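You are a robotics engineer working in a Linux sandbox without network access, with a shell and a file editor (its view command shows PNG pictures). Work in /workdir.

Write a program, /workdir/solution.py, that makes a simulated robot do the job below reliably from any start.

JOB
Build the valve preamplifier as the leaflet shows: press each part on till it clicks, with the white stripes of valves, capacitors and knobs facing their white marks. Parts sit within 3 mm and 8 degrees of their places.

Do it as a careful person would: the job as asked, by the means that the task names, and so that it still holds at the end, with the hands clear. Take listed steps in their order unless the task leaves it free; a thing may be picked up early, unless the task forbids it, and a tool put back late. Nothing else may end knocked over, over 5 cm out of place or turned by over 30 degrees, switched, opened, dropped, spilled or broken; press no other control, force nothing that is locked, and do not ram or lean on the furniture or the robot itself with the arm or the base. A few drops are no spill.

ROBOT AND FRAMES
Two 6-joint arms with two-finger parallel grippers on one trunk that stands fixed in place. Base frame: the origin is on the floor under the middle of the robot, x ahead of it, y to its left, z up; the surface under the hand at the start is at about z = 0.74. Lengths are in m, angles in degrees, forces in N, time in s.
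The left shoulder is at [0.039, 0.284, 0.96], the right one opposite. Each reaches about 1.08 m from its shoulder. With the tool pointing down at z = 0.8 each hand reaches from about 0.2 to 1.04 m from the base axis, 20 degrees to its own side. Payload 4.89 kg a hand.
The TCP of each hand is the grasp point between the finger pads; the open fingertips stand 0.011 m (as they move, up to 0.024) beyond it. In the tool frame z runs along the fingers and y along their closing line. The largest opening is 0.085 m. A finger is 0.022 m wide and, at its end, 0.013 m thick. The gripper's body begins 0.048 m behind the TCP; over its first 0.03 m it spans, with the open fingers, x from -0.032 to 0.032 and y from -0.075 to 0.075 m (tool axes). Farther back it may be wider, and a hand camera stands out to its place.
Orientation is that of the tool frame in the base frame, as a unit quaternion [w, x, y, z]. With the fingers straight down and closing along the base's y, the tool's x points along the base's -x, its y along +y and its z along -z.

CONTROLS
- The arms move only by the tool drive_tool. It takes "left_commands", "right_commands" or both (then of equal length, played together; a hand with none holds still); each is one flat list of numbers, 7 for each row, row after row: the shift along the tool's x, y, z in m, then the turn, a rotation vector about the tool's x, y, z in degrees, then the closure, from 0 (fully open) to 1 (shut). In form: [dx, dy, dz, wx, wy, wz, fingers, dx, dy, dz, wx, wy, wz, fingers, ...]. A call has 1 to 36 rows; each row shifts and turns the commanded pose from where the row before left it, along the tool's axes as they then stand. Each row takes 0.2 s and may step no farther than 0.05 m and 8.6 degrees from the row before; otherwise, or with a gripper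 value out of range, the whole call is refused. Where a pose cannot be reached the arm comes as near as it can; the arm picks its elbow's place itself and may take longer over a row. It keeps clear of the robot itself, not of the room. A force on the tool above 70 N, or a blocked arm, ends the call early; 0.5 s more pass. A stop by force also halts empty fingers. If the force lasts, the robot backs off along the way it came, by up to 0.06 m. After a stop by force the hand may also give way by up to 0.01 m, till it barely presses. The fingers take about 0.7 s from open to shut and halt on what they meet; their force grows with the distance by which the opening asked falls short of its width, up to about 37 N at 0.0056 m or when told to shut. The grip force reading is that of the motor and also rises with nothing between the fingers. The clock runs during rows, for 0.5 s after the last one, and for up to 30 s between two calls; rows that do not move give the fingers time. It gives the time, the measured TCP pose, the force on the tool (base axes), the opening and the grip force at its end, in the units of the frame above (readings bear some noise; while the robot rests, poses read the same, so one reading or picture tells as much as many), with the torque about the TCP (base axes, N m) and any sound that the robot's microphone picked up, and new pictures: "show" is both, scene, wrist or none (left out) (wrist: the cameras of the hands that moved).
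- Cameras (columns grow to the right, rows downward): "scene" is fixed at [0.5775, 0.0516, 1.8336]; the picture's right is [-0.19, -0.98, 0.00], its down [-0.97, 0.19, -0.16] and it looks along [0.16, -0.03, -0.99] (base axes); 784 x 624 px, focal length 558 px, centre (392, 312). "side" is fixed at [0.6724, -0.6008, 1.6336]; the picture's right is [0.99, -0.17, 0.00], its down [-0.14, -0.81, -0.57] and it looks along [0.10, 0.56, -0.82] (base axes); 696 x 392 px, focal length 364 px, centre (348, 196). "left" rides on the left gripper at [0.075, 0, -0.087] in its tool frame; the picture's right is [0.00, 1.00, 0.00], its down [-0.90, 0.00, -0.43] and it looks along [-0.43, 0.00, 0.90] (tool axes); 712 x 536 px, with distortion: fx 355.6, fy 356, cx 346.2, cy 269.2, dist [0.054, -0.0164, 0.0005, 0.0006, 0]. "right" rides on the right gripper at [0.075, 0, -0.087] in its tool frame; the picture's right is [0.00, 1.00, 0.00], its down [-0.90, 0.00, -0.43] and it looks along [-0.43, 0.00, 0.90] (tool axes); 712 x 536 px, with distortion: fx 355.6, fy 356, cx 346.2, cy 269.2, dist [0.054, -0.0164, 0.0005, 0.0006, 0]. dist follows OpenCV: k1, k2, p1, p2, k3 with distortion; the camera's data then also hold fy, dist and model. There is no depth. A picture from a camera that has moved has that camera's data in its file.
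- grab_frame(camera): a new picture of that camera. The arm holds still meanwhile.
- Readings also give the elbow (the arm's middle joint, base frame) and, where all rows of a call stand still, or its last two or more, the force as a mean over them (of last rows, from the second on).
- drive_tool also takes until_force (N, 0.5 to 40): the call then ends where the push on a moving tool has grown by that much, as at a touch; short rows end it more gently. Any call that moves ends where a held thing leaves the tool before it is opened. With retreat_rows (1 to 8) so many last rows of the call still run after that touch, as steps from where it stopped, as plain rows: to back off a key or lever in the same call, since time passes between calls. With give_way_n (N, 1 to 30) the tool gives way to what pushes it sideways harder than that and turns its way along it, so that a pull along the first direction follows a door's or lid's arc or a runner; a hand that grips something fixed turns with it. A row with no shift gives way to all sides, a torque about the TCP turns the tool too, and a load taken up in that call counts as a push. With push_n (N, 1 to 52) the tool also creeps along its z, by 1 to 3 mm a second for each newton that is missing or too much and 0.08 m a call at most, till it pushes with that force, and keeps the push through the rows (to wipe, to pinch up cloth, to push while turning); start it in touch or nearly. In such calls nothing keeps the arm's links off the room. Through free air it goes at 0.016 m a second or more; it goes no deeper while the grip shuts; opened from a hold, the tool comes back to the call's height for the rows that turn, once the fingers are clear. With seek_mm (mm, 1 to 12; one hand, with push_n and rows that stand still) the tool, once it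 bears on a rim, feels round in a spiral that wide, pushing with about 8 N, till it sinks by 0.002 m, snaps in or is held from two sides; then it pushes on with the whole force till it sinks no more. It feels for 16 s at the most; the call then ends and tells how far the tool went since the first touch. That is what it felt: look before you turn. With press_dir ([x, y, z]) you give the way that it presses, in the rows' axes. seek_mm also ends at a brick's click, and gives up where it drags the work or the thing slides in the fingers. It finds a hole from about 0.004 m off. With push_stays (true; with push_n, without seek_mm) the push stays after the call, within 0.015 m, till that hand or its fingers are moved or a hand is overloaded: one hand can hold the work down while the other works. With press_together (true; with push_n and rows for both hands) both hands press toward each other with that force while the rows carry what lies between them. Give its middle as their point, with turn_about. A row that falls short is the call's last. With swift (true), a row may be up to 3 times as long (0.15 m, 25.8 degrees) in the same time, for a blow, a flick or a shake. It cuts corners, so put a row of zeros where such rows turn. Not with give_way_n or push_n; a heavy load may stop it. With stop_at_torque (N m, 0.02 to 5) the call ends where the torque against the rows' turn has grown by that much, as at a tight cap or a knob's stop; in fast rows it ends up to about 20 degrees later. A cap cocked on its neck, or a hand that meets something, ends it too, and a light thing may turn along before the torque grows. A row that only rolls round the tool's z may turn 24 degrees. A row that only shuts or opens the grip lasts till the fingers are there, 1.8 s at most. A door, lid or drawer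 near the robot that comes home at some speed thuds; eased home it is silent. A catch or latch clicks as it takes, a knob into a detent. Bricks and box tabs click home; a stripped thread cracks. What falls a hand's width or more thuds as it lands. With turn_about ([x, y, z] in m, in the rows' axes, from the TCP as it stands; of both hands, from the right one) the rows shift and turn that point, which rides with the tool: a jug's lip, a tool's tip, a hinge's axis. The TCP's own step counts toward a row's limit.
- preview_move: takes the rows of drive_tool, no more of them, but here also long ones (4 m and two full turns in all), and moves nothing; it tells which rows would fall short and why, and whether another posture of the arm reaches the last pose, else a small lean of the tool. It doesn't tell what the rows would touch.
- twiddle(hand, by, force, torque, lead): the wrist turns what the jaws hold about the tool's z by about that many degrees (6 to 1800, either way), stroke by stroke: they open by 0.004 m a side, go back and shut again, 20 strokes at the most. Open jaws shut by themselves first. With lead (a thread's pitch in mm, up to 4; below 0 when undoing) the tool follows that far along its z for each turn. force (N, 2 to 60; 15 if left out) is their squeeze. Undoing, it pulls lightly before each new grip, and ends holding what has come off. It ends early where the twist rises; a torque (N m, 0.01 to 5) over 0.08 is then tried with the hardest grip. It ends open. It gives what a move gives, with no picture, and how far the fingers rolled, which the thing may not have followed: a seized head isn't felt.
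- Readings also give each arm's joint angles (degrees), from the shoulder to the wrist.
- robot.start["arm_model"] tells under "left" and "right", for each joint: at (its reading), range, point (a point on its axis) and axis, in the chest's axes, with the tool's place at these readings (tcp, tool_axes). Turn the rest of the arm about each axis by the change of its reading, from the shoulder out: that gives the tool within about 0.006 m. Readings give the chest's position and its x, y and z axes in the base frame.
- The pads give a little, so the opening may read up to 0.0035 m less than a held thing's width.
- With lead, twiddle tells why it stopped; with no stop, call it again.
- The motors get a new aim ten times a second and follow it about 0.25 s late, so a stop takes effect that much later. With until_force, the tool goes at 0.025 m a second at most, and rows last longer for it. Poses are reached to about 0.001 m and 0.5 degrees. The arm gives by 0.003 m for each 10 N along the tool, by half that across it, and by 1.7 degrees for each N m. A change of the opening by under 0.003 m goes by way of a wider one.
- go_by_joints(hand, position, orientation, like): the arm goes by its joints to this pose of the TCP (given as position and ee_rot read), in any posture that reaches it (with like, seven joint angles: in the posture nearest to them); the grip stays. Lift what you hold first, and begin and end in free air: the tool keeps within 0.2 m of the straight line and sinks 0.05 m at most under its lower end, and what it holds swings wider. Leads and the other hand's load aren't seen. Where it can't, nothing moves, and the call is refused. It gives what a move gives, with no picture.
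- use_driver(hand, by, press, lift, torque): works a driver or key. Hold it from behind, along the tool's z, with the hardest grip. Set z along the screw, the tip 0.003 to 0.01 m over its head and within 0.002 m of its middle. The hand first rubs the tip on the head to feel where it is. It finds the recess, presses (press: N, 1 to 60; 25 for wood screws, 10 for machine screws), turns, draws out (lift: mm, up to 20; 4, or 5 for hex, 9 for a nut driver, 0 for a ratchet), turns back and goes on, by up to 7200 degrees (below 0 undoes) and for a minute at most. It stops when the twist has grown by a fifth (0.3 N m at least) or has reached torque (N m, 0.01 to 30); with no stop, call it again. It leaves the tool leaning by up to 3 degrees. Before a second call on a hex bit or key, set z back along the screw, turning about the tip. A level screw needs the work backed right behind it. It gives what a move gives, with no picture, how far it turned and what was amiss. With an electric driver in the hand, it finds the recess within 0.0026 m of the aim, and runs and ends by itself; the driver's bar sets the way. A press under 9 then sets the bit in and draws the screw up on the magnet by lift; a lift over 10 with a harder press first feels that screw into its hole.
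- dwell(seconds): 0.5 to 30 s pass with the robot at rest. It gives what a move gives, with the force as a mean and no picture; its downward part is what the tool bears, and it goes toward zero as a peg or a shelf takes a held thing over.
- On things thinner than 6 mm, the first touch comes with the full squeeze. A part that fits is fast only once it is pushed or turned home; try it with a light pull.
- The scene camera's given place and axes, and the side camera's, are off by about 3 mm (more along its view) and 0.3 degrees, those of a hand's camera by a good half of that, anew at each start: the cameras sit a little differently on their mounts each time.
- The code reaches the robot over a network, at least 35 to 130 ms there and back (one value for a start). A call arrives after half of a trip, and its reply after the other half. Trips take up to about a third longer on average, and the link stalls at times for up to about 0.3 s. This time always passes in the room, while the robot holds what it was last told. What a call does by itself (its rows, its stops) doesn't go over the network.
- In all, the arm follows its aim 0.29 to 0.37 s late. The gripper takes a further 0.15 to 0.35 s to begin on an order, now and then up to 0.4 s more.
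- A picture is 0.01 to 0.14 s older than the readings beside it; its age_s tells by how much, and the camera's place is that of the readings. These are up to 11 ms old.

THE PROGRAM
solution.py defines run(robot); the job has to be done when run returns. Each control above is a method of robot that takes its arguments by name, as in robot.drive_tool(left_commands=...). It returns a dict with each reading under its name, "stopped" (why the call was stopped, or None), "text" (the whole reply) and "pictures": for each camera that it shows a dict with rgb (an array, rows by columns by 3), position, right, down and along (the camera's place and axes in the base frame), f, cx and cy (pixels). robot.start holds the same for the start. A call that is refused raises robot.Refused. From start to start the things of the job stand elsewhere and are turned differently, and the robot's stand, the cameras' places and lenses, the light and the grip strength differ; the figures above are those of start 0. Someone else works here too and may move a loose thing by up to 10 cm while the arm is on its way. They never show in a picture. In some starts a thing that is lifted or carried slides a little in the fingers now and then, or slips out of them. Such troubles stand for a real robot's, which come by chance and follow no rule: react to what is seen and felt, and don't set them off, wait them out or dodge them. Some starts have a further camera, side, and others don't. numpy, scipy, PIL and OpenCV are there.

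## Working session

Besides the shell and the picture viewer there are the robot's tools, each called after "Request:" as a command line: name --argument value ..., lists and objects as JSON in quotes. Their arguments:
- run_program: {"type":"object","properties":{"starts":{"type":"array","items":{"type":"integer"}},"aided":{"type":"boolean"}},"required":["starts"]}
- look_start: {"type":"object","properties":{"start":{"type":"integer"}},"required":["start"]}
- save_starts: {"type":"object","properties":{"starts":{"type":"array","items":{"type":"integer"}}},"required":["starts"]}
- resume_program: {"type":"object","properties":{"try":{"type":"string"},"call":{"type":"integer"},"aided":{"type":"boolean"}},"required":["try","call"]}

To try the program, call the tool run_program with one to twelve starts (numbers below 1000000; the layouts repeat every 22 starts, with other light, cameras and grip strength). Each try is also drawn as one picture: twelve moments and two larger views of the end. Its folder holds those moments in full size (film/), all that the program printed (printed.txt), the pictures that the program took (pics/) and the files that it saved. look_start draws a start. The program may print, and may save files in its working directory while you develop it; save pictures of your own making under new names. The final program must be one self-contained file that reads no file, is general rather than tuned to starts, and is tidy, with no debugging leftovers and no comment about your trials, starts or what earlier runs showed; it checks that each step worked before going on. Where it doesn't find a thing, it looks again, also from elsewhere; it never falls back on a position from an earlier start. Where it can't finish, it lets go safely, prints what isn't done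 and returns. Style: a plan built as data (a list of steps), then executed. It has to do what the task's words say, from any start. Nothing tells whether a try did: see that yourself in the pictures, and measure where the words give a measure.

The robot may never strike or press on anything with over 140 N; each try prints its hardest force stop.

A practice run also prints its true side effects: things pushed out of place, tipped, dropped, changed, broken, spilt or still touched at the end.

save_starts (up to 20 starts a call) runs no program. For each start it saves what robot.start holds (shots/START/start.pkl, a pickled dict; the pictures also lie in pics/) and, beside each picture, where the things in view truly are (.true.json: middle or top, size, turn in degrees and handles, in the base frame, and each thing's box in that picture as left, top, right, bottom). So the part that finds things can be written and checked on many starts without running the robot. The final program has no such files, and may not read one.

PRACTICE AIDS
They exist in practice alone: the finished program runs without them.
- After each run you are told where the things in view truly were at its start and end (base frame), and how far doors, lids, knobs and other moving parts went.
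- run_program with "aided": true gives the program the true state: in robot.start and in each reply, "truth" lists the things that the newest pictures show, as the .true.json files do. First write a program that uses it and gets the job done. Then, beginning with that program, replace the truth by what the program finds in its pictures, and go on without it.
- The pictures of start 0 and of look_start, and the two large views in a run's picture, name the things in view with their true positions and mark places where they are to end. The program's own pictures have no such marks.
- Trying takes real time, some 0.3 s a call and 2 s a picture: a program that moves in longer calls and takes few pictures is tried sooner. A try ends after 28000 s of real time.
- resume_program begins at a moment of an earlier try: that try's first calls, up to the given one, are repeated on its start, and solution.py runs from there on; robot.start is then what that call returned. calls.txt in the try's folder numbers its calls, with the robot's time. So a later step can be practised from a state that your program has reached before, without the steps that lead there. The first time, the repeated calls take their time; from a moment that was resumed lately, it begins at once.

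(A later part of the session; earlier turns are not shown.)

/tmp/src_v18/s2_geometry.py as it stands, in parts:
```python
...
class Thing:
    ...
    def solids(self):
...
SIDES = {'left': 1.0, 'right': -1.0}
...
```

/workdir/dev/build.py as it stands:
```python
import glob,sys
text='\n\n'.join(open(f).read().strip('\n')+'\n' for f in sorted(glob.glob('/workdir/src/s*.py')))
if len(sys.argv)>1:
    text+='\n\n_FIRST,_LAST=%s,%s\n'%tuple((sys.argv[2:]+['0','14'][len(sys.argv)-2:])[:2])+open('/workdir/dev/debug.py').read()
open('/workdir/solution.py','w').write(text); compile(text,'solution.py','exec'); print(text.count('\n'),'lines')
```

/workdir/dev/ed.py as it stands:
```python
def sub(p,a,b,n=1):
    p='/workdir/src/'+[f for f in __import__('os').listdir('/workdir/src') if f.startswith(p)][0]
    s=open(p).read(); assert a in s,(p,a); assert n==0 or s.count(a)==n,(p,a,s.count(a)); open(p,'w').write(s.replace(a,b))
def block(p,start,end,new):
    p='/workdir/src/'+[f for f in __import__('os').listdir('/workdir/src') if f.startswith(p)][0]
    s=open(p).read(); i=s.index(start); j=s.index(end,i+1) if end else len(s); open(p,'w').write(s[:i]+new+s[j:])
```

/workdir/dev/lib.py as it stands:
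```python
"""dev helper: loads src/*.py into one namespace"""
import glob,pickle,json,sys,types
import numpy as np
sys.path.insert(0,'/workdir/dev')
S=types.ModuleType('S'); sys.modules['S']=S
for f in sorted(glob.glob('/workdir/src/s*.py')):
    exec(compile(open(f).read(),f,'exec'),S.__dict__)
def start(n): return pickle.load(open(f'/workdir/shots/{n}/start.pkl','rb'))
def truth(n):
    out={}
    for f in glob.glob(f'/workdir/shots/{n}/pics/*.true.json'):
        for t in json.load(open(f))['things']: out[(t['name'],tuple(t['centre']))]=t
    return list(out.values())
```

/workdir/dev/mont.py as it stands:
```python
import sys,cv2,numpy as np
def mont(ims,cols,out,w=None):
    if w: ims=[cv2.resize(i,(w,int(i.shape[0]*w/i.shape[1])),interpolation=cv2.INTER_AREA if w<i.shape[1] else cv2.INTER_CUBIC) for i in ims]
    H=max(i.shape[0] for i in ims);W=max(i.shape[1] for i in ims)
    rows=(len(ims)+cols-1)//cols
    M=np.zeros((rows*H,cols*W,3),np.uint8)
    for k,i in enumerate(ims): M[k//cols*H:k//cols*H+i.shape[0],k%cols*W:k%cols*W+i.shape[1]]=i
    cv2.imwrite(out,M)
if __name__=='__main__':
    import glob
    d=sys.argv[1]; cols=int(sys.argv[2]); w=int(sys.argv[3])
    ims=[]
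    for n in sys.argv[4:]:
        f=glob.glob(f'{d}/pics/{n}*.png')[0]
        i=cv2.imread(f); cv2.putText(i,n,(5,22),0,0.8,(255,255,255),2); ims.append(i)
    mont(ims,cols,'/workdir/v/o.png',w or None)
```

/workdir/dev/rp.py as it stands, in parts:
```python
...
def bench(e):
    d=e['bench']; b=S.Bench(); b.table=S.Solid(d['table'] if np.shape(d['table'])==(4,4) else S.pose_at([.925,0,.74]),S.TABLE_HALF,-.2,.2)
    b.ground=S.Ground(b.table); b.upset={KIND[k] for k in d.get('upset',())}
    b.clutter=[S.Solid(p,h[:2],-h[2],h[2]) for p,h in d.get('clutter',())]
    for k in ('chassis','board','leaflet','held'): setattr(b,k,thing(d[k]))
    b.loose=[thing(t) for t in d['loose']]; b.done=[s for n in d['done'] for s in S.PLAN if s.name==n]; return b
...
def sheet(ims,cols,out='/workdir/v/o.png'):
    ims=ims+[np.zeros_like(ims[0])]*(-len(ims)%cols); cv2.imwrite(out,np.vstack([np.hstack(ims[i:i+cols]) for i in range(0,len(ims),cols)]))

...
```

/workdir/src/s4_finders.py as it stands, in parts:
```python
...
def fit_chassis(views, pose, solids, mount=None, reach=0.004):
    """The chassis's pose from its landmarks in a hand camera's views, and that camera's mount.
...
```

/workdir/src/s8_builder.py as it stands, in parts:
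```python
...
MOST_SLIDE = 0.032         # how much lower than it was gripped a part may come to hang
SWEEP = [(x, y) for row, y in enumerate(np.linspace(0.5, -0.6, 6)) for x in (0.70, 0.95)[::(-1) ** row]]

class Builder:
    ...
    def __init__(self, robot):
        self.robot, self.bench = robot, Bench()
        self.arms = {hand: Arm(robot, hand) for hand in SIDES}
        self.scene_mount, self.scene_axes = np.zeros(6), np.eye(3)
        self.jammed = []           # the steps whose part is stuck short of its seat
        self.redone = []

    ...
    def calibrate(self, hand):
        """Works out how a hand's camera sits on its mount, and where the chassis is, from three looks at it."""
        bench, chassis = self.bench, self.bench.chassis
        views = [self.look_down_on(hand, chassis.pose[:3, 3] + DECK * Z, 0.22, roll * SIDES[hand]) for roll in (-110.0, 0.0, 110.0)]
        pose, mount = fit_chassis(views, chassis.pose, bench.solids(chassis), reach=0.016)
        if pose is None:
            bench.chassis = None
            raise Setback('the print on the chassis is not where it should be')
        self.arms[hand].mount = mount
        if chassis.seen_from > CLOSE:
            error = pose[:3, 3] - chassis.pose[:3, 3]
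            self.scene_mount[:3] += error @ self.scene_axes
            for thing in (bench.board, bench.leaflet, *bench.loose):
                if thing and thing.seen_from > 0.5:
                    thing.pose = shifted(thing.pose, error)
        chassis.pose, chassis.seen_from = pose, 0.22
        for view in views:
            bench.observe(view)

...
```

```bash
cd /workdir; python3 - <<'E'
import sys; sys.path.insert(0,'/workdir/dev')
from ed import *
sub('s8','''SWEEP = [''','''CALIBRATION_ROLLS = ((-110.0, 0.0, 110.0), (-80.0, 30.0, 140.0), (-140.0, -30.0, 80.0))
SWEEP = [''')
sub('s8','''        self.jammed = []  ''','''        self.rolls = {hand: itertools.cycle(CALIBRATION_ROLLS) for hand in SIDES}
        self.jammed = []  ''')
sub('s8','''for roll in (-110.0, 0.0, 110.0)]
        pose, mount = fit_chassis(views, chassis.pose, bench.solids(chassis), reach=0.016)''','''for roll in next(self.rolls[hand])]
        pose, mount = fit_chassis(views, chassis.pose, bench.solids(chassis), reach=0.024)''')
E
cat dev/debug.py; cat dev/lg.sh; ls runs/025_start203/pics/*.png | xargs -n1 basename | tr '\n' ' '; echo;  ls runs/025_start211/pics/*.png | xargs -n1 basename | tr '\n' ' '
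```

```text
# ---- development logger (never part of the final program)
import pickle as _pk, time as _tm, traceback as _tb
_MOST=10; _LOG=[]; _T0=_tm.time(); _ST={'n':0,'clock':0,'truth':[],'b':None,'pic':None,'tsim':0.}
_NM={'valve':'valve','shield':'valve shield','green transformer':'transformer','yellow transformer':'transformer','capacitor':'capacitor','black knob':'large knob','red knob':'small knob'}
def _r(a,k=1000,d=1): return (np.asarray(a)*k).round(d).tolist()
import builtins as _bi
_F=open('log.txt','w')
def print(*a):
    _bi.print(*a,file=_F,flush=True)
    if a and str(a[0]).startswith(('Not done','The pre','aborted','real','Traceback')): _bi.print(*a)
def _p(*a): print('%3d %5.0f'%(_ST['n'],_ST['clock']),*a)
def _snap(b):
    f=lambda t: t and dict(kind=t.kind.name,pose=t.pose.copy(),seen_from=t.seen_from,knows_top=t.knows_top,knows_face=t.knows_face,blank_sides=list(t.blank_sides),looks=list(t.looks),setbacks=t.setbacks,spread=t.spread,certainty=t.certainty)
    return dict(chassis=f(b.chassis),board=f(b.board),leaflet=f(b.leaflet),held=f(b.held),loose=[f(t) for t in b.loose],done=[s.name for s in b.done],table=b.table and b.table.pose,upset=[k.name for k in b.upset],clutter=[(c.pose,c.half) for c in b.clutter])
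def _err(kind,pose):
    c=apply(pose,[0,0,(kind.height-kind.pins)/2]); T=[t for t in _ST['truth'] if t['name']==_NM[kind.name]]
    if not T: return ''
    t=min(T,key=lambda t:length(c-t['centre']))
    if length(c-t['centre'])>.04: return 'notruth'
    return 'err%s yaw%.0f tilt%.0f/%.0f'%(_r(c-t['centre'],1000,0),wrapped(bearing(pose[:3,0])-t['yaw']-(90 if 'knob' in kind.name else -90)),angle_between(pose[:3,2],Z),t['tilt'])
class _Robot:
    def __init__(s,r): s.r=r; s.start=r.start; s.Refused=r.Refused
    def drive_tool(s,**k):
        t=_tm.time(); x=s.r.drive_tool(**k); _ST['tsim']+=_tm.time()-t; _ST['n']+=1; _ST['clock']=x['clock']; h='left' if 'left_commands' in k else 'right'
        if (x['stopped'] and 'changed by as much' not in x['stopped']) or x.get('heard') or 'push_n' in k:
            _p('   ',h[0],'push' if 'push_n' in k else '',(x['stopped'] or '').split(':',1)[-1].split(';')[0][:90].replace(' it sank and bears again, or is held from two sides','ok'),x.get('heard') or '','F',x[h+'_contact_force'],'w',x[h+'_width'],*[l.split(':')[1] for l in x['text'].split('\n') if 'since the first touch' in l])
        return x
    def grab_frame(s,camera):
        t=_tm.time(); x=s.r.grab_frame(camera=camera); _ST['tsim']+=_tm.time()-t; _ST['n']+=1; _ST['truth']=x.get('truth') or []
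        B=_ST['b']; a=B.arms.get(camera)
        _LOG.append(dict(n=_ST['n'],camera=camera,meta={k:v for k,v in x['pictures'][camera].items() if k!='rgb'},truth=_ST['truth'],bench=_snap(B.bench),by=[f.name for f in _tb.extract_stack()[-4:-1]],
            arm=a and dict(pose=a.pose,width=a.width,mount=a.mount,wood=a.wood,load=a.load if a.leg else None),scene_mount=B.scene_mount.copy()))
        return x
def _wrap(owner,name,before=None,after=None):
    f=owner[name] if isinstance(owner,dict) else getattr(owner,name)
    def g(*a,**k):
        c=before and before(*a,**k); out=f(*a,**k)
        if after: after(out,c,*a,**k)
        return out
    owner.__setitem__(name,g) if isinstance(owner,dict) else setattr(owner,name,g)
def _d(t): return '%s%s%s'%(t.kind.name,_r(t.centre,1,3),'' if t.is_upright else 'L')
def _obs(out,old,b,view,**k):
    ch=['-'+_d(t) for t in old if t not in b.loose]+['+'+_d(t) for t in b.loose if t not in old]
    if ch: _p('  seen',*(ch if len(ch)<8 else [len(ch),'missing',[k.name for k in KINDS if b.missing(k)>0]]))
_wrap(Bench,'observe',lambda b,*a,**k:list(b.loose),_obs)
_wrap(Builder,'calibrate',None,lambda o,c,B,h:_p('calib',h,_r(B.arms[h].mount),_r(B.bench.chassis.pose[:2,3],1,4),round(float(bearing(B.bench.chassis.pose[:3,0])),2)))
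def _first(b,p,st):
    if not _ST.get('f'): _ST['f']=1; _p('prepared; unknown:',[(_d(t),t.knows_top,t.knows_face) for t in b.loose if not t.is_known])
_wrap(globals(),'choose_move',_first)
_wrap(Arm,'draw_out',None,lambda o,c,a,h:_p('   draw out',round(h,4),o,a.force))
def _knob(B,a,st):
    if _KNOB and a.has_clicked and st.kind in KNOBS and st.name in ('knob BASS','knob GAIN'):
        seat=B.bench.seat(st); p0=a.pose
        for d in (0,12,0):
            a.glide(twisted(p0,np.r_[np.zeros(5),np.radians(d)],seat[:3,3]),**(dict(stop_at_torque=.3) if d else {})); v=a.look()
            _p('   knob test',d,a.stop[:60],'seen %.1f'%turn_in_hand(v,st.kind,seat),_err(st.kind,seat))
_KNOB=False
_wrap(Builder,'finish',_knob)
def _mv(l,c,b,p,s):
    if isinstance(l,Nudge): return _p(s.name+':',_d(l.part),l.hand,'NUDGE lean %.0f'%angle_between(l.tool[:3,2],-Z),'axis %.0f'%bearing(l.part.pose[:3,2]),'way',_r(l.way),'cost 0')
    _p(s.name+':',_d(l.part),l.hand,'tilt %.0f'%angle_between(l.grip.tool[:3,2],-Z),'h %.0f'%(1000*l.grip.tool[2,3]),'w %.0f'%(1000*l.grip.width),'seat' if l.is_last else 'to %s%s'%(_r(l.goal[:3,3],1,3),'' if l.goal[2,2]>.9 else 'L'),'cost %.1f'%l.cost)
_wrap(globals(),'choose_move',None,_mv)
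def _nd(o,c,B,n):
    B.arms[n.hand].look(); _p('   nudged, expect',_d(n.part),'truth',[(t['centre'],t['yaw'],t['tilt']) for t in _ST['truth'] if t['name']==_NM[n.part.kind.name] and length(n.part.centre-t['centre'])<.2])
_wrap(Builder,'nudge',None,_nd)
_FORCE=False; _wm=worthwhile_moves
def worthwhile_moves(bench,parts,step):
    for p in parts if _FORCE else ():
        if p.is_lying and p.nudges==0 and p.centre[0]<1.0:
            p.nudges+=1; r=np.random.default_rng(int(p.centre[0]*1e6)); sol=bench.solids(p); skin=np.vstack([s.skin(.008) for s in p.solids()])
            for h in radial(bearing(p.pose[:3,2])+r.permutation(4)*90.):
                d=r.choice([.03,.06]); tools=push_starts(p,skin,h,r.choice([.007,.012,.016]))
                if min(s.distance(skin+f*h).min() for s in sol for f in (d/2,d,d+.03))<.005 or bench.table.distance(p.centre+d*h)>-.1 and h[0]<0: continue
                c=np.array([access_costs(a,tools,0.,0.,sol,p.solids())+access_costs(a,shifted(tools,(d+.005)*h),0.,0.,sol,[]) for a in SIDES])
                if np.isfinite(c.min()):
                    a,i=np.unravel_index(c.argmin(),c.shape); yield Nudge(p,list(SIDES)[a],tools[i],d*h)
    yield from _wm(bench,parts,step)
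def _loc(o,c,B,view,hand):
    p=B.bench.chassis.pose; a=B.arms[hand]
    if length(p[:2,3]-c[:2,3])>.0018: _p('   chassis',_r(p[:2,3]-c[:2,3]),'%.2f'%wrapped(bearing(p[:3,0])-bearing(c[:3,0])),'n',landmarks_in_sight(view,p,B.bench.solids(B.bench.chassis)).sum())
_wrap(Builder,'locate_chassis',lambda B,*a:B.bench.chassis.pose,_loc)
_wrap(Builder,'lower',lambda B,a,*r:_err(a.leg.part.kind,a.pose@a.load),lambda o,c,B,a,*r:_p('   lowered %.1f'%(1000*o),c))
def _rel(B,a):
    if a.leg.part not in B.bench.loose: _p('   seated',_r((a.pose@a.load)[:3,3]-B.bench.seat(B.bench.done[-1])[:3,3]))
_wrap(Builder,'release',_rel)
_wrap(globals(),'turn_in_hand',None,lambda o,c,*a:abs(o)>3 and _p('   turned in hand %.1f'%o))
def _bd(o,c,b,v):
    if b.board and c<np.inf and b.board.seen_from==np.inf: _p('   board lost')
_wrap(Bench,'revisit_board',lambda b,v:b.board and b.board.seen_from,_bd)
class _Abort(Exception): pass
def _lg(B,a):
    if a.hand=='left':
        _ST['sb']=_ST.get('sb',0)+1; _p('   state',[(h[0],_r(x.pose[:3,3],1,3),_r(x.joints,1,0),x.width) for h,x in B.arms.items() if not x.is_parked])
        if _ST['sb']>_MOST: raise _Abort()
_wrap(Builder,'let_go',_lg)
def _sweep(B,h,t,d,*a):
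    if d==.30:
        _ST['sw']=_ST.get('sw',0)+1
        if _ST['sw']>12: raise _Abort()
_wrap(Builder,'look_down_on',_sweep)
def run(robot):
    B=_ST['b']=Builder(_Robot(robot))
    try: B.build(PLAN[_FIRST:_LAST])
    except _Abort: print('aborted by the logger')
    except Exception: print(_tb.format_exc()[-1500:])
    print('real %.0f in robot calls %.0f pictures %d'%(_tm.time()-_T0,_ST['tsim'],len(_LOG)))
    _pk.dump(_LOG,open('log.pkl','wb'))
_wrap(Bench,'loosen',None,lambda o,c,*a:_p('   LOOSENED',[s.name for s in o]))
_wrap(Arm,'bear_down',lambda a,*r:a.pose[:3,3].copy(),lambda o,c,a,f,d:_p('   bore down',f,'depth %.1f'%(1000*d),'went',_r(a.pose[:3,3]-c),a.force,a.has_clicked,bool(a.stop)))
#!/bin/bash
# anomalies of a try's log, with the leg that they belong to
f=/workdir/runs/$(printf %03d $1)_start$2/log.txt
echo "== $2"
awk '/ cost /{leg=$0; shown=0; next} /seated|push ok snap|calib|seen 1[34] missing|as was asked snap|^real|unknown: \[\]/{next} /lowered/{low=$0; next} /  state /{next} /   chassis/{next} {if(!shown&&leg)print leg; shown=1; if(low&&/push|Setback/)print low; low=""; print}' $f | sed 's/the fingers //; s/  */ /g' | cut -c1-${W:-150} | uniq | head -${3:-60}
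000_left.png 000_right.png 000_scene.png 000_side.png 004_scene.png 007_right.png 009_right.png 012_right.png 017_left.png 019_left.png 022_left.png 025_left.png 028_left.png 031_left.png 034_left.png 036_left.png 039_left.png 042_left.png 045_left.png 048_left.png 050_left.png 053_left.png 056_left.png 059_left.png 061_left.png 065_right.png 068_right.png 071_right.png 077_right.png 091_right.png 098_right.png 106_left.png 113_left.png 121_left.png 124_left.png 130_left.png 142_right.png 148_right.png 159_right.png 165_right.png 172_right.png 180_right.png 190_left.png 197_left.png 205_right.png 213_right.png 225_left.png 232_left.png 241_left.png 246_left.png 254_left.png 257_right.png 266_right.png 276_left.png 284_scene.png 286_right.png 288_right.png 290_right.png 299_scene.png 301_right.png 303_right.png 305_right.png 314_right.png 322_right.png 324_right.png 331_right.png 340_left.png 346_left.png 356_right.png 362_right.png 366_right.png 371_right.png 377_right.png 384_right.png 386_right.png 391_right.png 396_right.png 403_right.png 407_right.png 413_right.png 419_right.png 
000_left.png 000_right.png 000_scene.png 000_side.png 004_scene.png 007_right.png 009_right.png 012_right.png 017_left.png 019_left.png 022_left.png 025_left.png 027_left.png 030_left.png 033_left.png 035_left.png 038_left.png 040_left.png 043_left.png 048_right.png 051_right.png 053_right.png 056_right.png 058_right.png 061_right.png 063_right.png 066_right.png 068_right.png 071_right.png 078_right.png 081_right.png 083_right.png 087_left.png 096_left.png 103_left.png 106_left.png 110_right.png 117_right.png 125_right.png 131_right.png 141_left.png 147_left.png 158_right.png 164_right.png 171_right.png 176_right.png 184_right.png 191_right.png 198_left.png 205_left.png 214_right.png 220_right.png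 230_left.png 236_left.png 244_left.png 250_left.png 258_left.png 264_left.png 274_left.png 276_left.png 283_left.png 290_left.png 299_left.png 307_right.png 313_right.png 317_right.png 322_right.png 327_right.png 332_right.png 336_right.png 343_scene.png 345_right.png 347_right.png 353_right.png 357_right.png 362_right.png 368_right.png 372_right.png 
```

```bash
cd /workdir; dev/dv <<'E'
from rp import *
ims=[]
for r,fs in ((203,['266_right','276_left','284_scene','286_right','290_right','299_scene','301_right','305_right']),(211,['332_right','336_right','343_scene','347_right'])):
    for f in fs:
        im=cv2.imread('/workdir/runs/025_start%d/pics/%s.png'%(r,f))
        if 'scene' in f: im=im[60:420,180:660]
        im=cv2.resize(im,(480,360)); cv2.putText(im,'%d %s'%(r,f),(5,20),0,.6,(255,255,255),2); ims.append(im)
sheet(ims,4)
E
```

```text
(no output)
```

View /workdir/v/o.png

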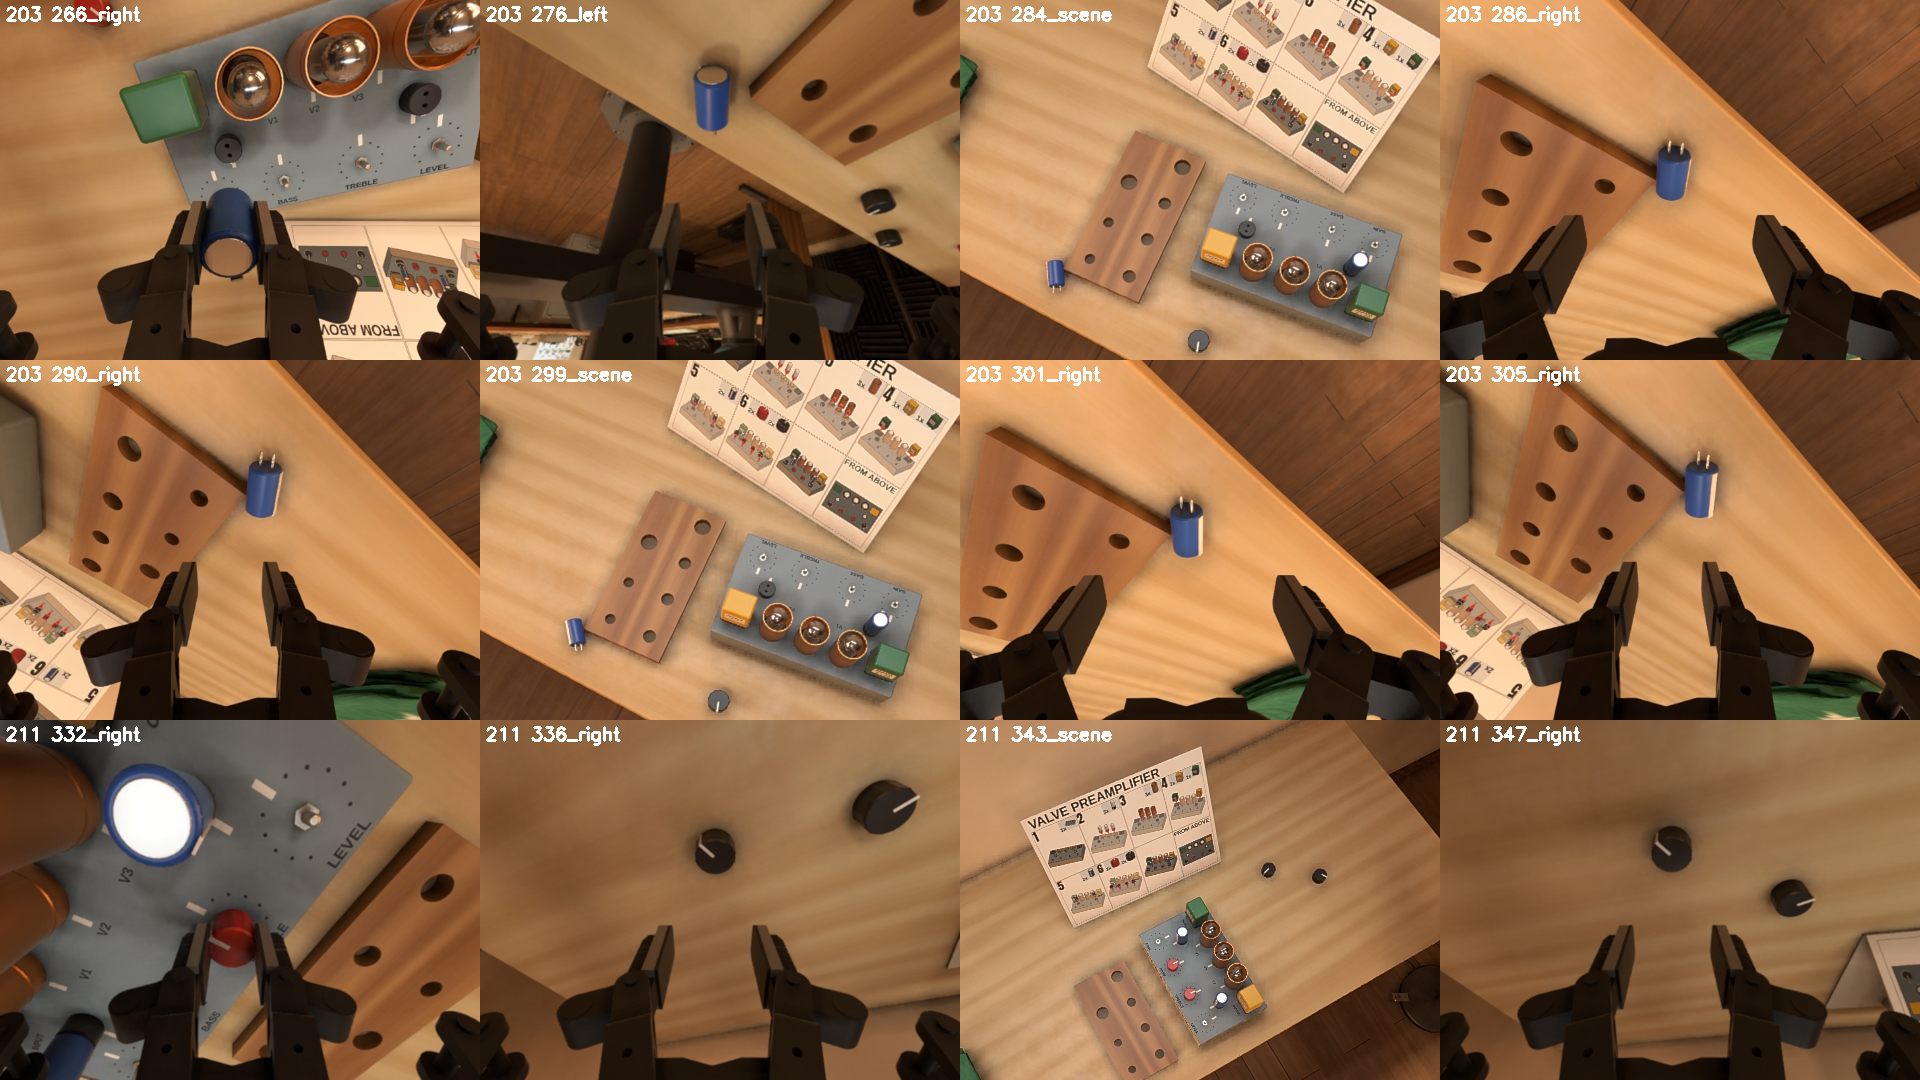

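```bash
cd /workdir; cat src/s6*; cat dev/t_slip.py
```

```text
# ------------------------------------------------------------------ choosing grips and routes

HOVER = 0.10          # the hand comes down on a place from this high, and leaves it so
SLACK = 0.009         # the fingers open by this much more than a part is wide
REGRIP = 3.0          # the cost of setting a part down on the way
NUDGE = 3.0           # the cost of pushing it along the table
AWKWARD = 5.0         # the least cost of a grip that only serves to lay a part down elsewhere


@dataclass(frozen=True)
class Grip:
    tool: np.ndarray       # the tool's pose in the part's frame
    width: float           # between the pads when they hold the part
    opening: float         # between the pads as they come and go
    is_awkward: bool = False


@dataclass(frozen=True)
class Leg:
    """One carry: from where a part is to its seat, or to a resting place on the way there."""
    part: Thing
    hand: str
    grip: Grip
    goal: np.ndarray
    is_last: bool
    cost: float


@dataclass(frozen=True)
class Nudge:
    """A push with the shut fingers, which slides or rolls a part to where it can be gripped."""
    part: Thing
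    hand: str
    tool: np.ndarray       # where the hand comes down
    way: np.ndarray        # by how much the part is to move


def side_grips(kind):
    """Grips across a part, with the pads flat on its sides, and their costs. Those from below mirror those from above."""
    azimuths = range(0, 360, 15 if kind.is_round else 90)
    for (height, depth, cost), azimuth, tilt in itertools.product(kind.grips, azimuths, range(-165, 181, 15)):
        width, rotation = 2 * kind.half[azimuth % 180 == 0], turn(Z, azimuth) @ DOWNWARD @ turn(Y, tilt)
        height = kind.height - height if abs(tilt) > 90 else height
        tool = pose_at(height * Z + (depth - fingertip(width)) * rotation[:, 2], rotation)
        yield Grip(tool, width, width + SLACK), cost + 0.5 * (min(abs(tilt), 180 - abs(tilt)) / 45.0) ** 2


def skewed_grips(kind, half):
    """Shallow grips across a part that lies with its x down: near an end, or askew, so that it turns as the fingers close."""
    heights, width = (0.005, kind.height / 2, kind.height - 0.005), 2 * half[1]
    depths = (0.006, 0.002) if kind.is_round else (0.016 - half[0], 0.010 - half[0])
    for height, depth, lean, flip, skew in itertools.product(
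            heights, depths, np.arange(-50.0, 51.0, 10.0), (1, -1), np.arange(-36.0, 37.0, 12.0)):
        along = turn(Y, lean) @ X
        rotation = turn(X, skew) @ np.stack([cross(flip * Y, along), flip * Y, along], axis=1)
        span = width / np.cos(np.radians(skew)) + 0.022 * abs(np.tan(np.radians(skew)))
        middle = height * Z + min(depth, 0.0) * X
        tool = pose_at(middle + (max(depth, 0.0) - fingertip(width)) * rotation[:, 2], rotation)
        if height == heights[1] or not skew:
            yield Grip(tool, width, span + SLACK), (depth == depths[1]) + 0.5 * (height != heights[1]) + (skew / 24.0) ** 2


def end_grips(kind, half):
    """Grips on both ends of a part that lies with its x down, above its pins or on their tips."""
    rim = 0.0063 if kind is CAPACITOR else half[0] - 0.010
    holds = [(kind.height, -rim, aside, 6.0 + 100.0 * abs(aside)) for aside in (-0.009, 0.0, 0.009)]
    holds += [(kind.height + kind.pins, depth, aside, cost + 200.0 * abs(aside)) for depth, cost in ((0.008, 1.0), (0.004, 2.0))
              for aside in (-0.003, 0.0, 0.003) if kind is CAPACITOR]
    for (span, depth, aside, cost), lean, flip, skew in itertools.product(
            holds, np.arange(-55.0, 56.0, 5.0), (1, -1), np.arange(-24.0, 25.0, 8.0)):
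        rotation = turn(X, skew) @ np.stack([cross(flip * Z, radial(lean)), flip * Z, radial(lean)], axis=1)
        tool = pose_at((kind.height - span / 2) * Z + rotation @ [aside, 0.0, depth - fingertip(span)], rotation)
        yield Grip(tool, span, span + SLACK + 0.00025 * abs(skew)), cost + (skew / 16.0) ** 2


def awkward_grips(kind):
    """The grips that only serve to move a lying part, for each side on which it may lie."""
    for spin, half in ((0.0, kind.half), (90.0, kind.half[::-1]))[:1 if kind.is_round else 2]:
        for grip, cost in itertools.chain(skewed_grips(kind, half), () if kind is VALVE else end_grips(kind, half)):
            if grip.opening < FULL_OPENING:
                yield replace(grip, tool=spun(np.eye(4), spin) @ grip.tool), AWKWARD + cost


@lru_cache(maxsize=None)
def grips_of(kind):
    """All grips that leave the part clear of the gripper's links, as arrays: tool poses, widths and openings, costs."""
    body, grips = Solid(np.eye(4), kind.half, 0.0, kind.height, kind.is_round), []
    for grip, cost in itertools.chain(side_grips(kind), awkward_grips(kind)):
        centres, radii = hand_balls(round(grip.width, 3), round(fingertip(grip.width), 4))
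        behind = centres[:, 2] < fingertip(grip.width) - 0.040
        if np.min(body.distance(apply(grip.tool, centres[behind])) - radii[behind]) > 0.0005:
            grips.append((grip.tool, (grip.width, grip.opening), cost))
    return tuple(np.array(column) for column in zip(*grips))


def access_costs(hand, tools, width, opening, solids, own):
    """What it costs to come down to each tool pose with open fingers; infinite where the hand cannot."""
    costs = np.full(len(tools), np.inf)
    lifts = np.array([0.0, HOVER, 0.02, 0.05])
    alive = np.nonzero(tools[:, 2, 2] < -0.15)[0]
    for lift in lifts[:2]:
        alive = alive[within_limits(inverse_kinematics(hand, shifted(tools[alive], lift * Z)))]
    costs[alive] = 0.0
    for lift in lifts:
        if not len(alive):
            break
        poses = shifted(tools[alive], lift * Z)
        joints = inverse_kinematics(hand, poses)
        centres, radii = robot_balls(hand, poses, joints, opening, fingertip(width))
        is_pad = radii == 0.0
        gaps = np.minimum(clearance(centres[:, is_pad], radii[is_pad], solids, 0.008),
                          clearance(centres[:, ~is_pad], radii[~is_pad], solids + own_body(hand), 0.011) - 0.003)
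        cost = 3.0 * (1.0 - gaps / 0.008) ** 2 + 0.04 * np.maximum(30.0 - joints[:, 2], 0.0) + 0.002 * np.abs(joints[:, 5])
        cost[(gaps < 0.0015) | (clearance(centres, radii, own, 0.001) < 0.001)] = np.inf
        costs[alive] = np.maximum(costs[alive], cost)
        alive = alive[np.isfinite(cost)]
    return costs


def is_accessible(hand, tool, grip, solids):
    return np.isfinite(access_costs(hand, tool[None], grip.width, grip.opening, solids, [])[0])


def grip_costs(kind, poses, solids, wanted):
    """The cost of each wanted grip, with each hand, on a part at each of these poses, which differ only in yaw."""
    grips, gaps, _ = grips_of(kind)
    costs = np.full((len(poses), len(SIDES), len(grips)), np.inf)
    own = Thing(kind, poses[0]).solids() if len(poses) == 1 or (kind.is_round and abs(poses[0][2, 2]) > 0.98) else ()
    for gap in np.unique(gaps[wanted], axis=0):
        chosen = wanted & np.all(gaps == gap, axis=1)
        tools = (np.array(poses)[:, None] @ grips[chosen]).reshape(-1, 4, 4)
        keys = np.round(tools[:, :3].reshape(-1, 12), 4) @ np.sqrt(np.arange(2.0, 14.0)) ** np.pi
        _, firsts, copies = np.unique(keys, return_index=True, return_inverse=True)
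        for index, hand in enumerate(SIDES):
            costs[:, index, chosen] = access_costs(hand, tools[firsts], *gap, solids, own)[copies].reshape(len(poses), -1)
    return costs.reshape(len(poses), -1)


def level_spin(part):
    """The spin that suits the way in which grips are laid out: a lying part's x (or a box's y) down, an upturned one's x ahead."""
    if abs(part.pose[2, 2]) > 0.98:
        return bearing(part.pose[0, :3]) if part.kind.is_round and not part.is_upright else 0.0
    return bearing(-part.pose[2, :3]) if part.kind.is_round else 180.0 * (part.pose[2, :2].sum() > 0.0)


def pick_costs(part, solids):
    """The cost of each grip, with each hand, on a part where it is. Awkward grips count only if no other is cheap."""
    (grips, _, own_costs), pose = grips_of(part.kind), spun(part.pose, level_spin(part))
    tools, tip = (pose @ grips)[:, :3], [0.0, 0.0, 0.02, 1.0]
    doubts = 4.0 * sum((length((tools - snag[:3]) @ tip) < 0.006) * (np.abs(tools[:, :, 1] @ snag[:3, 1]) > 0.94)
                       for snag in part.snags) ** 2
    for limit in (AWKWARD, np.inf):
        costs = grip_costs(part.kind, [pose], solids, own_costs < limit)[0] + np.tile(own_costs + doubts, len(SIDES))
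        if costs.min() < AWKWARD or not part.is_lying:
            break
    return costs


def free_spots(bench, solids, count=8):
    """Roomy places on the bare table, well apart and away from its edge."""
    is_bare = cv2.erode(bench.ground.is_bare.astype(np.uint8), np.ones((7, 7))) > 0
    grid = bench.ground.cells[is_bare][::2]
    grid = grid[(grid[:, 0] < 0.95) & (np.abs(grid[:, 1]) < 0.57)]
    room = np.min([solid.distance(grid + 0.01 * Z) for solid in solids], axis=0)
    inset = -bench.table.distance(grid)
    merit = np.minimum(room, 0.085) + 0.7 * np.minimum(inset, 0.14) - 0.25 * grid[:, 0] - 0.04 * np.abs(grid[:, 1])
    merit[(inset < 0.07) | (room < 0.045)] = -np.inf
    spots = []
    while len(spots) < count and np.isfinite(merit.max()):
        spots.append(grid[merit.argmax()])
        merit[length(grid - spots[-1]) < 0.11] = -np.inf
    return spots


def resting_places(bench, part, solids):
    """Groups of poses in which a part can be set down; those of a group differ only in yaw."""
    kind, yaws = part.kind, turn(Z, np.arange(0.0, 360.0, 15.0))
    spots = free_spots(bench, solids)
    if kind is CAPACITOR:
        feet = [hole for hole, (_, _, radius) in zip(holes_of(bench.board), BOARD_HOLES)
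                if radius < kind.half[0] - 0.001 and all(solid.distance(hole + 0.026 * Z) > 0.02 for solid in solids)]
    else:
        feet = [spot + kind.pins * Z for spot in spots]
    groups = [pose_at(foot, yaws) for foot in feet]
    if not part.is_upright:
        side = int(not kind.is_round and abs(part.pose[2, 1]) > 0.7)
        lying = yaws @ turn(Y, 90.0) @ turn(Z, -90.0 * side)
        groups += [pose_at(spot + kind.half[side] * Z - lying[:, :, 2] * kind.height / 2, lying) for spot in spots]
    if part.pose[2, 2] < -0.98:
        groups += [pose_at(spot + kind.height * Z, yaws @ DOWNWARD) for spot in spots[:4]]
    return groups


def plan_leg(bench, part, step, bound=np.inf, is_early=False):
    """The first carry of the cheapest route to the step's seat; None if there is none under the bound.

    A part that is moved early only goes to a place where the finished build would leave it in reach.
    """
    kind, spin, solids = part.kind, level_spin(part), bench.solids(part)
    grips, gaps, own_costs = grips_of(kind)
    start = pick_costs(part, solids)
    if start.min() >= bound:
        return None
    is_exact = own_costs < AWKWARD
    is_wanted = is_exact | np.isin(np.arange(len(grips)), np.argsort(start)[:4] % len(grips))
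    own_costs = np.tile(own_costs, len(SIDES))
    seats = spun(bench.seat(step), [spin] if kind.is_marked else np.arange(0.0, 360.0, 15.0 if kind.is_round else 180.0))
    seat_costs = grip_costs(kind, seats, solids, is_exact)
    finish = seat_costs.min(axis=0)
    direct = finish if (part.knows_face or not kind.is_marked) and not is_early else np.full(len(start), np.inf)
    via, places, rests = np.full(len(start), np.inf), np.zeros((0, 4, 4)), np.zeros((0, len(start)))
    ideal = start.min() + REGRIP + np.min(own_costs + finish)
    if is_early:
        solids = solids + part.solids() + solids_of(Thing(later.kind, bench.seat(later)) for later in PLAN)
    for group in resting_places(bench, part, solids) if ideal < min(bound, np.min(start + direct)) else ():
        places = np.concatenate([places, group])
        rests = np.vstack([rests, grip_costs(kind, group, solids, is_exact if group[0, 2, 2] > 0.9 else is_wanted)])
        extra = REGRIP + 2.0 * (places[:, 2, 2] < 0.9)
        if kind.is_marked and not part.knows_face:
            # The unseen side is turned toward the robot, and in any case away from where it is.
            extra = extra + 0.7 * (1.0 + places[:, 0, 0]) + 3.0 * (places[:, :3, 0] @ spun(part.pose, spin)[:3, 0] > 0.55)
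        for _ in range(4):
            totals = rests + (extra + np.min(rests + own_costs + np.minimum(finish, via), axis=1))[:, None]
            via = totals.min(axis=0)
        if np.min(start + via) < ideal + 1.5 + 0.01 * len(places):
            break
    costs = start + np.minimum(direct, via)
    best = np.argmin(costs)
    if costs[best] >= bound:
        return None
    hand, index = divmod(best, len(grips))
    is_last = direct[best] <= via[best]
    goal = seats[seat_costs[:, best].argmin()] if is_last else places[totals[:, best].argmin()]
    grip = Grip(spun(np.eye(4), spin) @ grips[index], *gaps[index], not is_exact[index])
    return Leg(part, list(SIDES)[hand], grip, spun(goal, -spin), is_last, costs[best])


def best_leg(bench, parts, step):
    best = None
    for part in sorted(parts, key=lambda part: (not part.is_upright, part.setbacks)):
        leg = plan_leg(bench, part, step, best.cost + 2.0 * (best.part.setbacks - part.setbacks) if best else np.inf)
        best = leg or best
    return best


def early_leg(bench, part):
    return plan_leg(bench, part, bench.open_steps(part.kind)[0], is_early=True)


PUSH_TURNS = np.array([turn(Z, yaw) @ turn(Y, tilt) @ turn(Z, roll) @ DOWNWARD for yaw in range(0, 360, 15)
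                       for tilt in (8, 18, 28, 38, 50) for roll in range(0, 360, 30)])
RUN_UP = 0.005        # the gap between the fingers and a part before they push it
MOST_NUDGES = 4


def push_starts(part, skin, heading, height):
    """Poses of the shut hand just behind a part, with its tip so high, in which the fingers do not overhang the part."""
    turns = PUSH_TURNS[PUSH_TURNS[:, :, 2] @ heading > -0.25]
    centres, radii = hand_balls(0.0, round(fingertip(0.0), 4))
    points, along = centres[radii == 0.0] @ np.swapaxes(turns, 1, 2), turns[:, :, 2]
    rises = height - points[..., 2].min(axis=1)
    places = part.centre + along * ((rises - height - 0.007) / along[:, 2])[:, None]
    places[:, 2] = skin[:, 2].min() + rises
    points = points + places[:, None]
    lead = np.where(points[..., 2] < skin[:, 2].max() + 0.003, points @ heading, -np.inf).max(axis=1)
    return pose_at(places + ((skin @ heading).min() - RUN_UP - lead)[:, None] * heading, turns)


def plan_nudge(bench, part):
    """The push after which a part is cheapest to grip; None if none is worth its cost."""
    solids, skin = bench.solids(part), part.skin()
    bound = pick_costs(part, solids).min() - NUDGE
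    if bound < AWKWARD or part.nudges >= MOST_NUDGES:
        return None
    lengthwise = part.pose[:3, 2] if part.is_lying else part.pose[:3, 0]
    headings = radial(bearing(lengthwise) + np.arange(0.0, 360.0, 30.0 if part.kind.is_round and not part.is_lying else 90.0))
    least_gap, best = min(min(solid.distance(skin).min() for solid in solids) - 0.001, 0.002), None
    for heading in headings:
        tools = np.concatenate([push_starts(part, skin, heading, height) for height in (0.007, 0.012, 0.016)])
        costs = np.array([access_costs(hand, tools, 0.0, 0.0, solids, part.solids()) for hand in SIDES])
        costs += 40.0 * (tools[:, 2, 3] + fingertip(0.0) * tools[:, 2, 2] - skin[:, 2].min())
        for distance in np.arange(0.015, 0.125, 0.015):
            moved = Thing(part.kind, shifted(part.pose, distance * heading))
            if (min(solid.distance(skin + distance * heading).min() for solid in solids) < least_gap
                    or bench.table.distance(moved.centre) > max(bench.table.distance(part.centre), -0.06)
                    or any(slab.is_under(part.centre) != slab.is_under(moved.centre) for slab in bench.slabs())):
                break
            for row, hand in zip(costs, SIDES):
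                alive = np.isfinite(row)
                ends = shifted(tools[alive], (distance + RUN_UP) * heading)
                row[alive] += 0.2 * access_costs(hand, ends, 0.0, 0.0, solids, [])
            if not np.isfinite(costs.min()):
                break
            cost = costs.min() + pick_costs(moved, solids).min() + 15.0 * distance
            if cost < bound:
                hand, index = np.unravel_index(costs.argmin(), costs.shape)
                bound, best = cost, Nudge(part, list(SIDES)[hand], tools[index], distance * heading)
    return best


def soon_shut_in(bench):
    """The loose parts near the chassis that are awkward to grip, or will be much harder to grip when their turn comes."""
    solids = bench.solids(*bench.loose)
    for part in bench.loose:
        if bench.chassis.solids()[0].distance(part.centre) < 0.16:
            last = max(index for index, step in enumerate(PLAN) if step.kind is part.kind)
            built = solids_of(Thing(step.kind, bench.seat(step)) for step in PLAN[:last] if step not in bench.done)
            near_misses = [twisted(part.pose, np.array([ahead, 0.0, 0.0, 0.0, 0.0, yaw]), part.centre)
                           for ahead, yaw in itertools.product((-0.002, 0.002), (-0.06, 0.06))]
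            later = max(pick_costs(replace(part, pose=pose), solids + built).min() for pose in near_misses)
            if later > 3.5 and later > min(pick_costs(part, solids).min() + 1.5, AWKWARD):
                yield part


def in_the_way_of(bench, part):
    """The loose parts round one that cannot be gripped because of them, the most hindering first."""
    others = [other for other in bench.loose if other is not part and length(other.centre - part.centre) < 0.28]
    if not np.isfinite(pick_costs(part, bench.solids(part, *others)).min()):
        return []
    return sorted(others, key=lambda other: (pick_costs(part, bench.solids(part, other)).min(),
                                             length(other.centre - part.centre)))


def on_the_seat(bench, step):
    """The loose parts that take up some of the room that a step's part needs."""
    skin = Thing(step.kind, bench.seat(step)).skin()
    return [part for part in bench.loose if part.solids()[0].distance(skin).min() < 0.002]


def worthwhile_moves(bench, parts, step):
    """The moves that would further a step, the most urgent first; None stands for one that cannot be made."""
    intruders = on_the_seat(bench, step)
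    yield from (early_leg(bench, other) for other in intruders if other not in parts)
    parts = [part for part in parts if part in intruders] or parts
    leg = best_leg(bench, parts, step)
    if leg is None:
        yield from (early_leg(bench, other) for part in parts for other in in_the_way_of(bench, part))
        yield from (plan_nudge(bench, part) for part in parts)
    elif leg.is_last:
        for other in soon_shut_in(bench):
            if other is not leg.part:
                yield plan_nudge(bench, other) or early_leg(bench, other)
    elif leg.grip.is_awkward:
        yield plan_nudge(bench, leg.part)
    yield leg


def choose_move(bench, parts, step):
    """The next carry or nudge for a step: of one of these parts, or first of one that is in the way or would be shut in."""
    move = next(filter(None, worthwhile_moves(bench, parts, step)), None)
    if move is None:
        for part in parts:
            part.forget()
        raise Setback(f'no grip brings a {step.kind.name} to its seat')
    return move


# ------------------------------------------------------------------ choosing where to look from

LOOK_TURNS = np.array([turn(Z, yaw) @ DOWNWARD @ turn(Y, tilt) @ turn(X, lean) for yaw in range(0, 360, 20)
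                       for tilt in range(-75, 31, 15) for lean in (-25, 0, 25)])
LOW_AIR = Solid(pose_at([1.0, 0.0, TABLE]), (0.45, 1.0), 0.0, 0.07)      # where an unknown thing might stand


def look_poses(hand, target, distances, solids):
    """Tool poses from which the hand's camera looks at a point: poses, joint angles and the camera's places."""
    tools = np.concatenate([pose_at(target - LOOK_TURNS @ (CAMERA_SEAT + distance * CAMERA_AXIS), LOOK_TURNS)
                            for distance in distances])
    joints = inverse_kinematics(hand, tools)
    usable = within_limits(joints) & (joints[:, 2] > 20.0) & (tools[:, 2, :3] @ CAMERA_AXIS < -0.45)
    if usable.any():
        balls = robot_balls(hand, tools[usable], joints[usable], FULL_OPENING)
        usable[usable] = clearance(*balls, [*solids, *own_body(hand), LOW_AIR]) > 0.02
    tools = tools[usable]
    return tools, joints[usable], tools[:, :3, 3] + tools[:, :3, :3] @ CAMERA_SEAT


def open_questions(part):
    """Points of a part, with their normals, whose sight would tell what is still unknown about it."""
    kind, points, normals = part.kind, [], []
    if not part.knows_top and kind not in (VALVE, SHIELD):
        points += [kind.height * Z, 0.0 * Z] * 6
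        normals += [Z, -Z] * 6
    if not part.knows_face and kind.is_marked:
        if kind in KNOBS or (kind is CAPACITOR and part.is_upright):
            sides, height = [Z], kind.height
        else:
            sides, height = unseen_sides(part), 0.011 if kind is VALVE else 0.03
        points += [height * Z + side * [*kind.half, 0.0] for side in sides]
        normals += list(sides)
    points, normals = np.reshape(points, (-1, 3)), np.reshape(normals, (-1, 3))
    return apply(part.pose, points + 0.001 * normals), normals @ part.pose[:3, :3].T


def unseen_sides(part):
    """Directions round a part, in its frame, from which it has not yet been searched for its stripe."""
    sides = RING[::2]
    if not part.blank_sides:
        return sides
    return sides[(sides @ part.pose[:3, :3].T @ np.transpose(part.blank_sides)).max(axis=1) < np.cos(np.radians(4.0))]


def plan_look(bench, part, postures):
    """The hand and tool pose that best show a part and what is unknown about it; None if none would help."""
    solids = bench.solids(part)
    near = [solid for solid in solids if solid.distance(part.centre) < 0.12]
    points, normals = open_questions(part)
    skin = part.solids()[0].skin(0.03)
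    best = None
    for hand, (posture, is_active) in postures.items():
        tools, joints, eyes = look_poses(hand, part.centre, (0.17, 0.21, 0.25), solids + part.solids())
        ways = unit(eyes[:, None] - points)
        telling = ramp(np.sum(ways * normals, axis=-1), 0.3, 0.6)
        effort = (np.abs(joints - posture).max(axis=1) / 150.0 + 0.6 * (not is_active)
                  + 10.0 * length(eyes - part.centre) + 1.5 * (1.0 - unit(eyes - part.centre)[:, 2]))
        for eye in part.looks:
            effort += 5.0 * ramp(-angle_between(eyes - part.centre, eye - part.centre), -35.0, -10.0)
        gains = 10.0 * telling.sum(axis=1) / max(telling.shape[1], 1)
        for index in np.argsort(effort - gains)[:120]:
            if best and gains[index] - effort[index] < best[0]:
                break
            hidden = np.zeros(len(points) + len(skin), bool)
            for solid in near:
                hidden |= solid.hides(eyes[index], np.vstack([points, skin + 0.002 * Z]))
            gain = 10.0 * (telling[index] @ ~hidden[:len(points)]) / max(len(points), 1)
            merit = gain - effort[index] - 6.0 * hidden[len(points):].mean()
            if (gain > 0.5 or part.seen_from > CLOSE or not part.knows_stance) and (best is None or merit > best[0]):
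                best = merit, hand, tools[index], eyes[index]
    return best and best[1:]


# ------------------------------------------------------------------ paths through free air

def smoothstep(value):
    value = np.clip(value, 0.0, 1.0)
    return value * value * (3.0 - 2.0 * value)


def plan_path(hand, start, goal, width, solids, load):
    """Tool poses from one pose to another, by the joints, raised or drawn in where things are in the way."""
    first, last = inverse_kinematics(hand, start), inverse_kinematics(hand, goal)
    share, best, solids = np.linspace(0.0, 1.0, 61)[:, None], None, solids + own_body(hand)
    for rise, draw in ((0, 0), (3, 0), (6, 0), (10, 0), (5, 15), (15, 0), (10, 30), (20, 20)):
        delay = 0.12 if rise else 0.0
        detour = np.array([0.0, -rise - 0.55 * draw, draw, -rise + 0.45 * draw, 0.0, 0.0])
        joints = (first + (last - first) * smoothstep((share - delay) / (1.0 - 2.0 * delay))
                  + detour * smoothstep(np.minimum(share, 1.0 - share) / 0.3))
        tools = forward_kinematics(hand, joints)[0]
        centres, radii = robot_balls(hand, tools, joints, width, load=load)
        gaps = clearance(centres, radii, [*solids, LOW_AIR])
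        shortfall = min(0.02, gaps[0] - 0.002, gaps[-1] - 0.002) - gaps.min()
        if best is None or shortfall < best[0]:
            best = shortfall, joints, clearance(centres, radii, solids)[1:].min() - min(gaps[0], 0.002)
        if shortfall <= 0.0:
            break
    if best[2] < 0.0:
        raise Setback('there is no free way for the arm')
    return best[1]


def plan_lift(hand, start, width, solids, load, table):
    """The corners of a way up for a gripped part. From near the table's edge or its back, it slants toward the middle."""
    depth = local(table.pose, start[:3, 3])[0]
    aside = np.clip(np.clip(depth, -0.15, 0.0) - depth, -0.10, 0.10) * table.pose[:3, 0]
    for height, share in ((0.025, 1.0), (0.05, 1.0), (0.025, 0.5), (0.075, 1.0), (0.05, 0.5), (0.075, 0.5)):
        tools = shifted(start, np.linspace(height * Z, HOVER * Z + share * aside, 16))
        joints = inverse_kinematics(hand, tools)
        gaps = clearance(*robot_balls(hand, tools, joints, width, load=load), solids + own_body(hand))
        if share * length(aside) > 0.03 and within_limits(joints).all() and gaps.min() > 0.015:
            return [tools[0], tools[-1]]
    return [shifted(start, HOVER * Z)]
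from rp import *
import re
rows=[]
for f in sorted(glob.glob('/workdir/runs/0*/log.txt')):
    d=os.path.dirname(f)
    if not os.path.exists(d+'/log.pkl'): continue
    try: L=pickle.load(open(d+'/log.pkl','rb'))
    except Exception as ex: continue
    lines=open(f).read().split('\n'); leg=None
    for i,l in enumerate(lines):
        if ' cost ' in l: leg=l
        if l.startswith('Setback') and ('has left' in l or ('stopped on its way' in l and 'held thing' in lines[i-1])):
            st=next((x for x in lines[i+1:i+4] if 'state' in x),'')
            m=re.match(r'\s*(\d+)',st); 
            if not m or not leg: continue
            n=int(m.group(1))
            kn=next(k for k in sorted(NM,key=len,reverse=True) if ': '+k+'[' in leg)
            src=np.array(eval(re.search(r'\[[^\]]*\]',leg).group(0)))
            before=[e for e in L if e['n']<=n and e['camera']=='scene' and e['truth']]
            after=next((e for e in L if e['n']>n and e['camera']=='scene'),None)
            if not after or not after['truth']: continue
            b=after['bench']; known=[thing(t).centre for t in b['loose'] if t['kind']==kn or NM[t['kind']]==NM[kn]]
            T=[t for t in after['truth'] if t['name']==NM[kn] and not any(S.length(k-t['centre'])<.015 for k in known)]
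            B=bench(after); seats=[B.seat(s)[:3,3] for s in B.done]
            T=[t for t in T if not any(S.length(s[:2]-np.array(t['centre'])[:2])<.006 and t['centre'][2]>.8 and t['tilt']<5 for s in seats)]
            hp=re.search(r"\('(.)', (\[[^\]]*\])",st); hp=np.array(eval(hp.group(2))) if hp else np.full(3,np.nan)
            print(os.path.basename(d),kn[:9].ljust(9),'L' if ']L' in leg.split(' tilt')[0] else 'U',re.search(r'tilt \d+',leg).group(0),'rise' if 'has left' in l else 'trav','src',src,'hand',hp,'->',[(t['centre'],t['tilt'],'d%.0f'%(1000*S.length(np.array(t['centre'])[:2]-hp[:2]))) for t in T])
```

```bash
cd /workdir; python3 dev/build.py debug
```

```text
2519 lines
```

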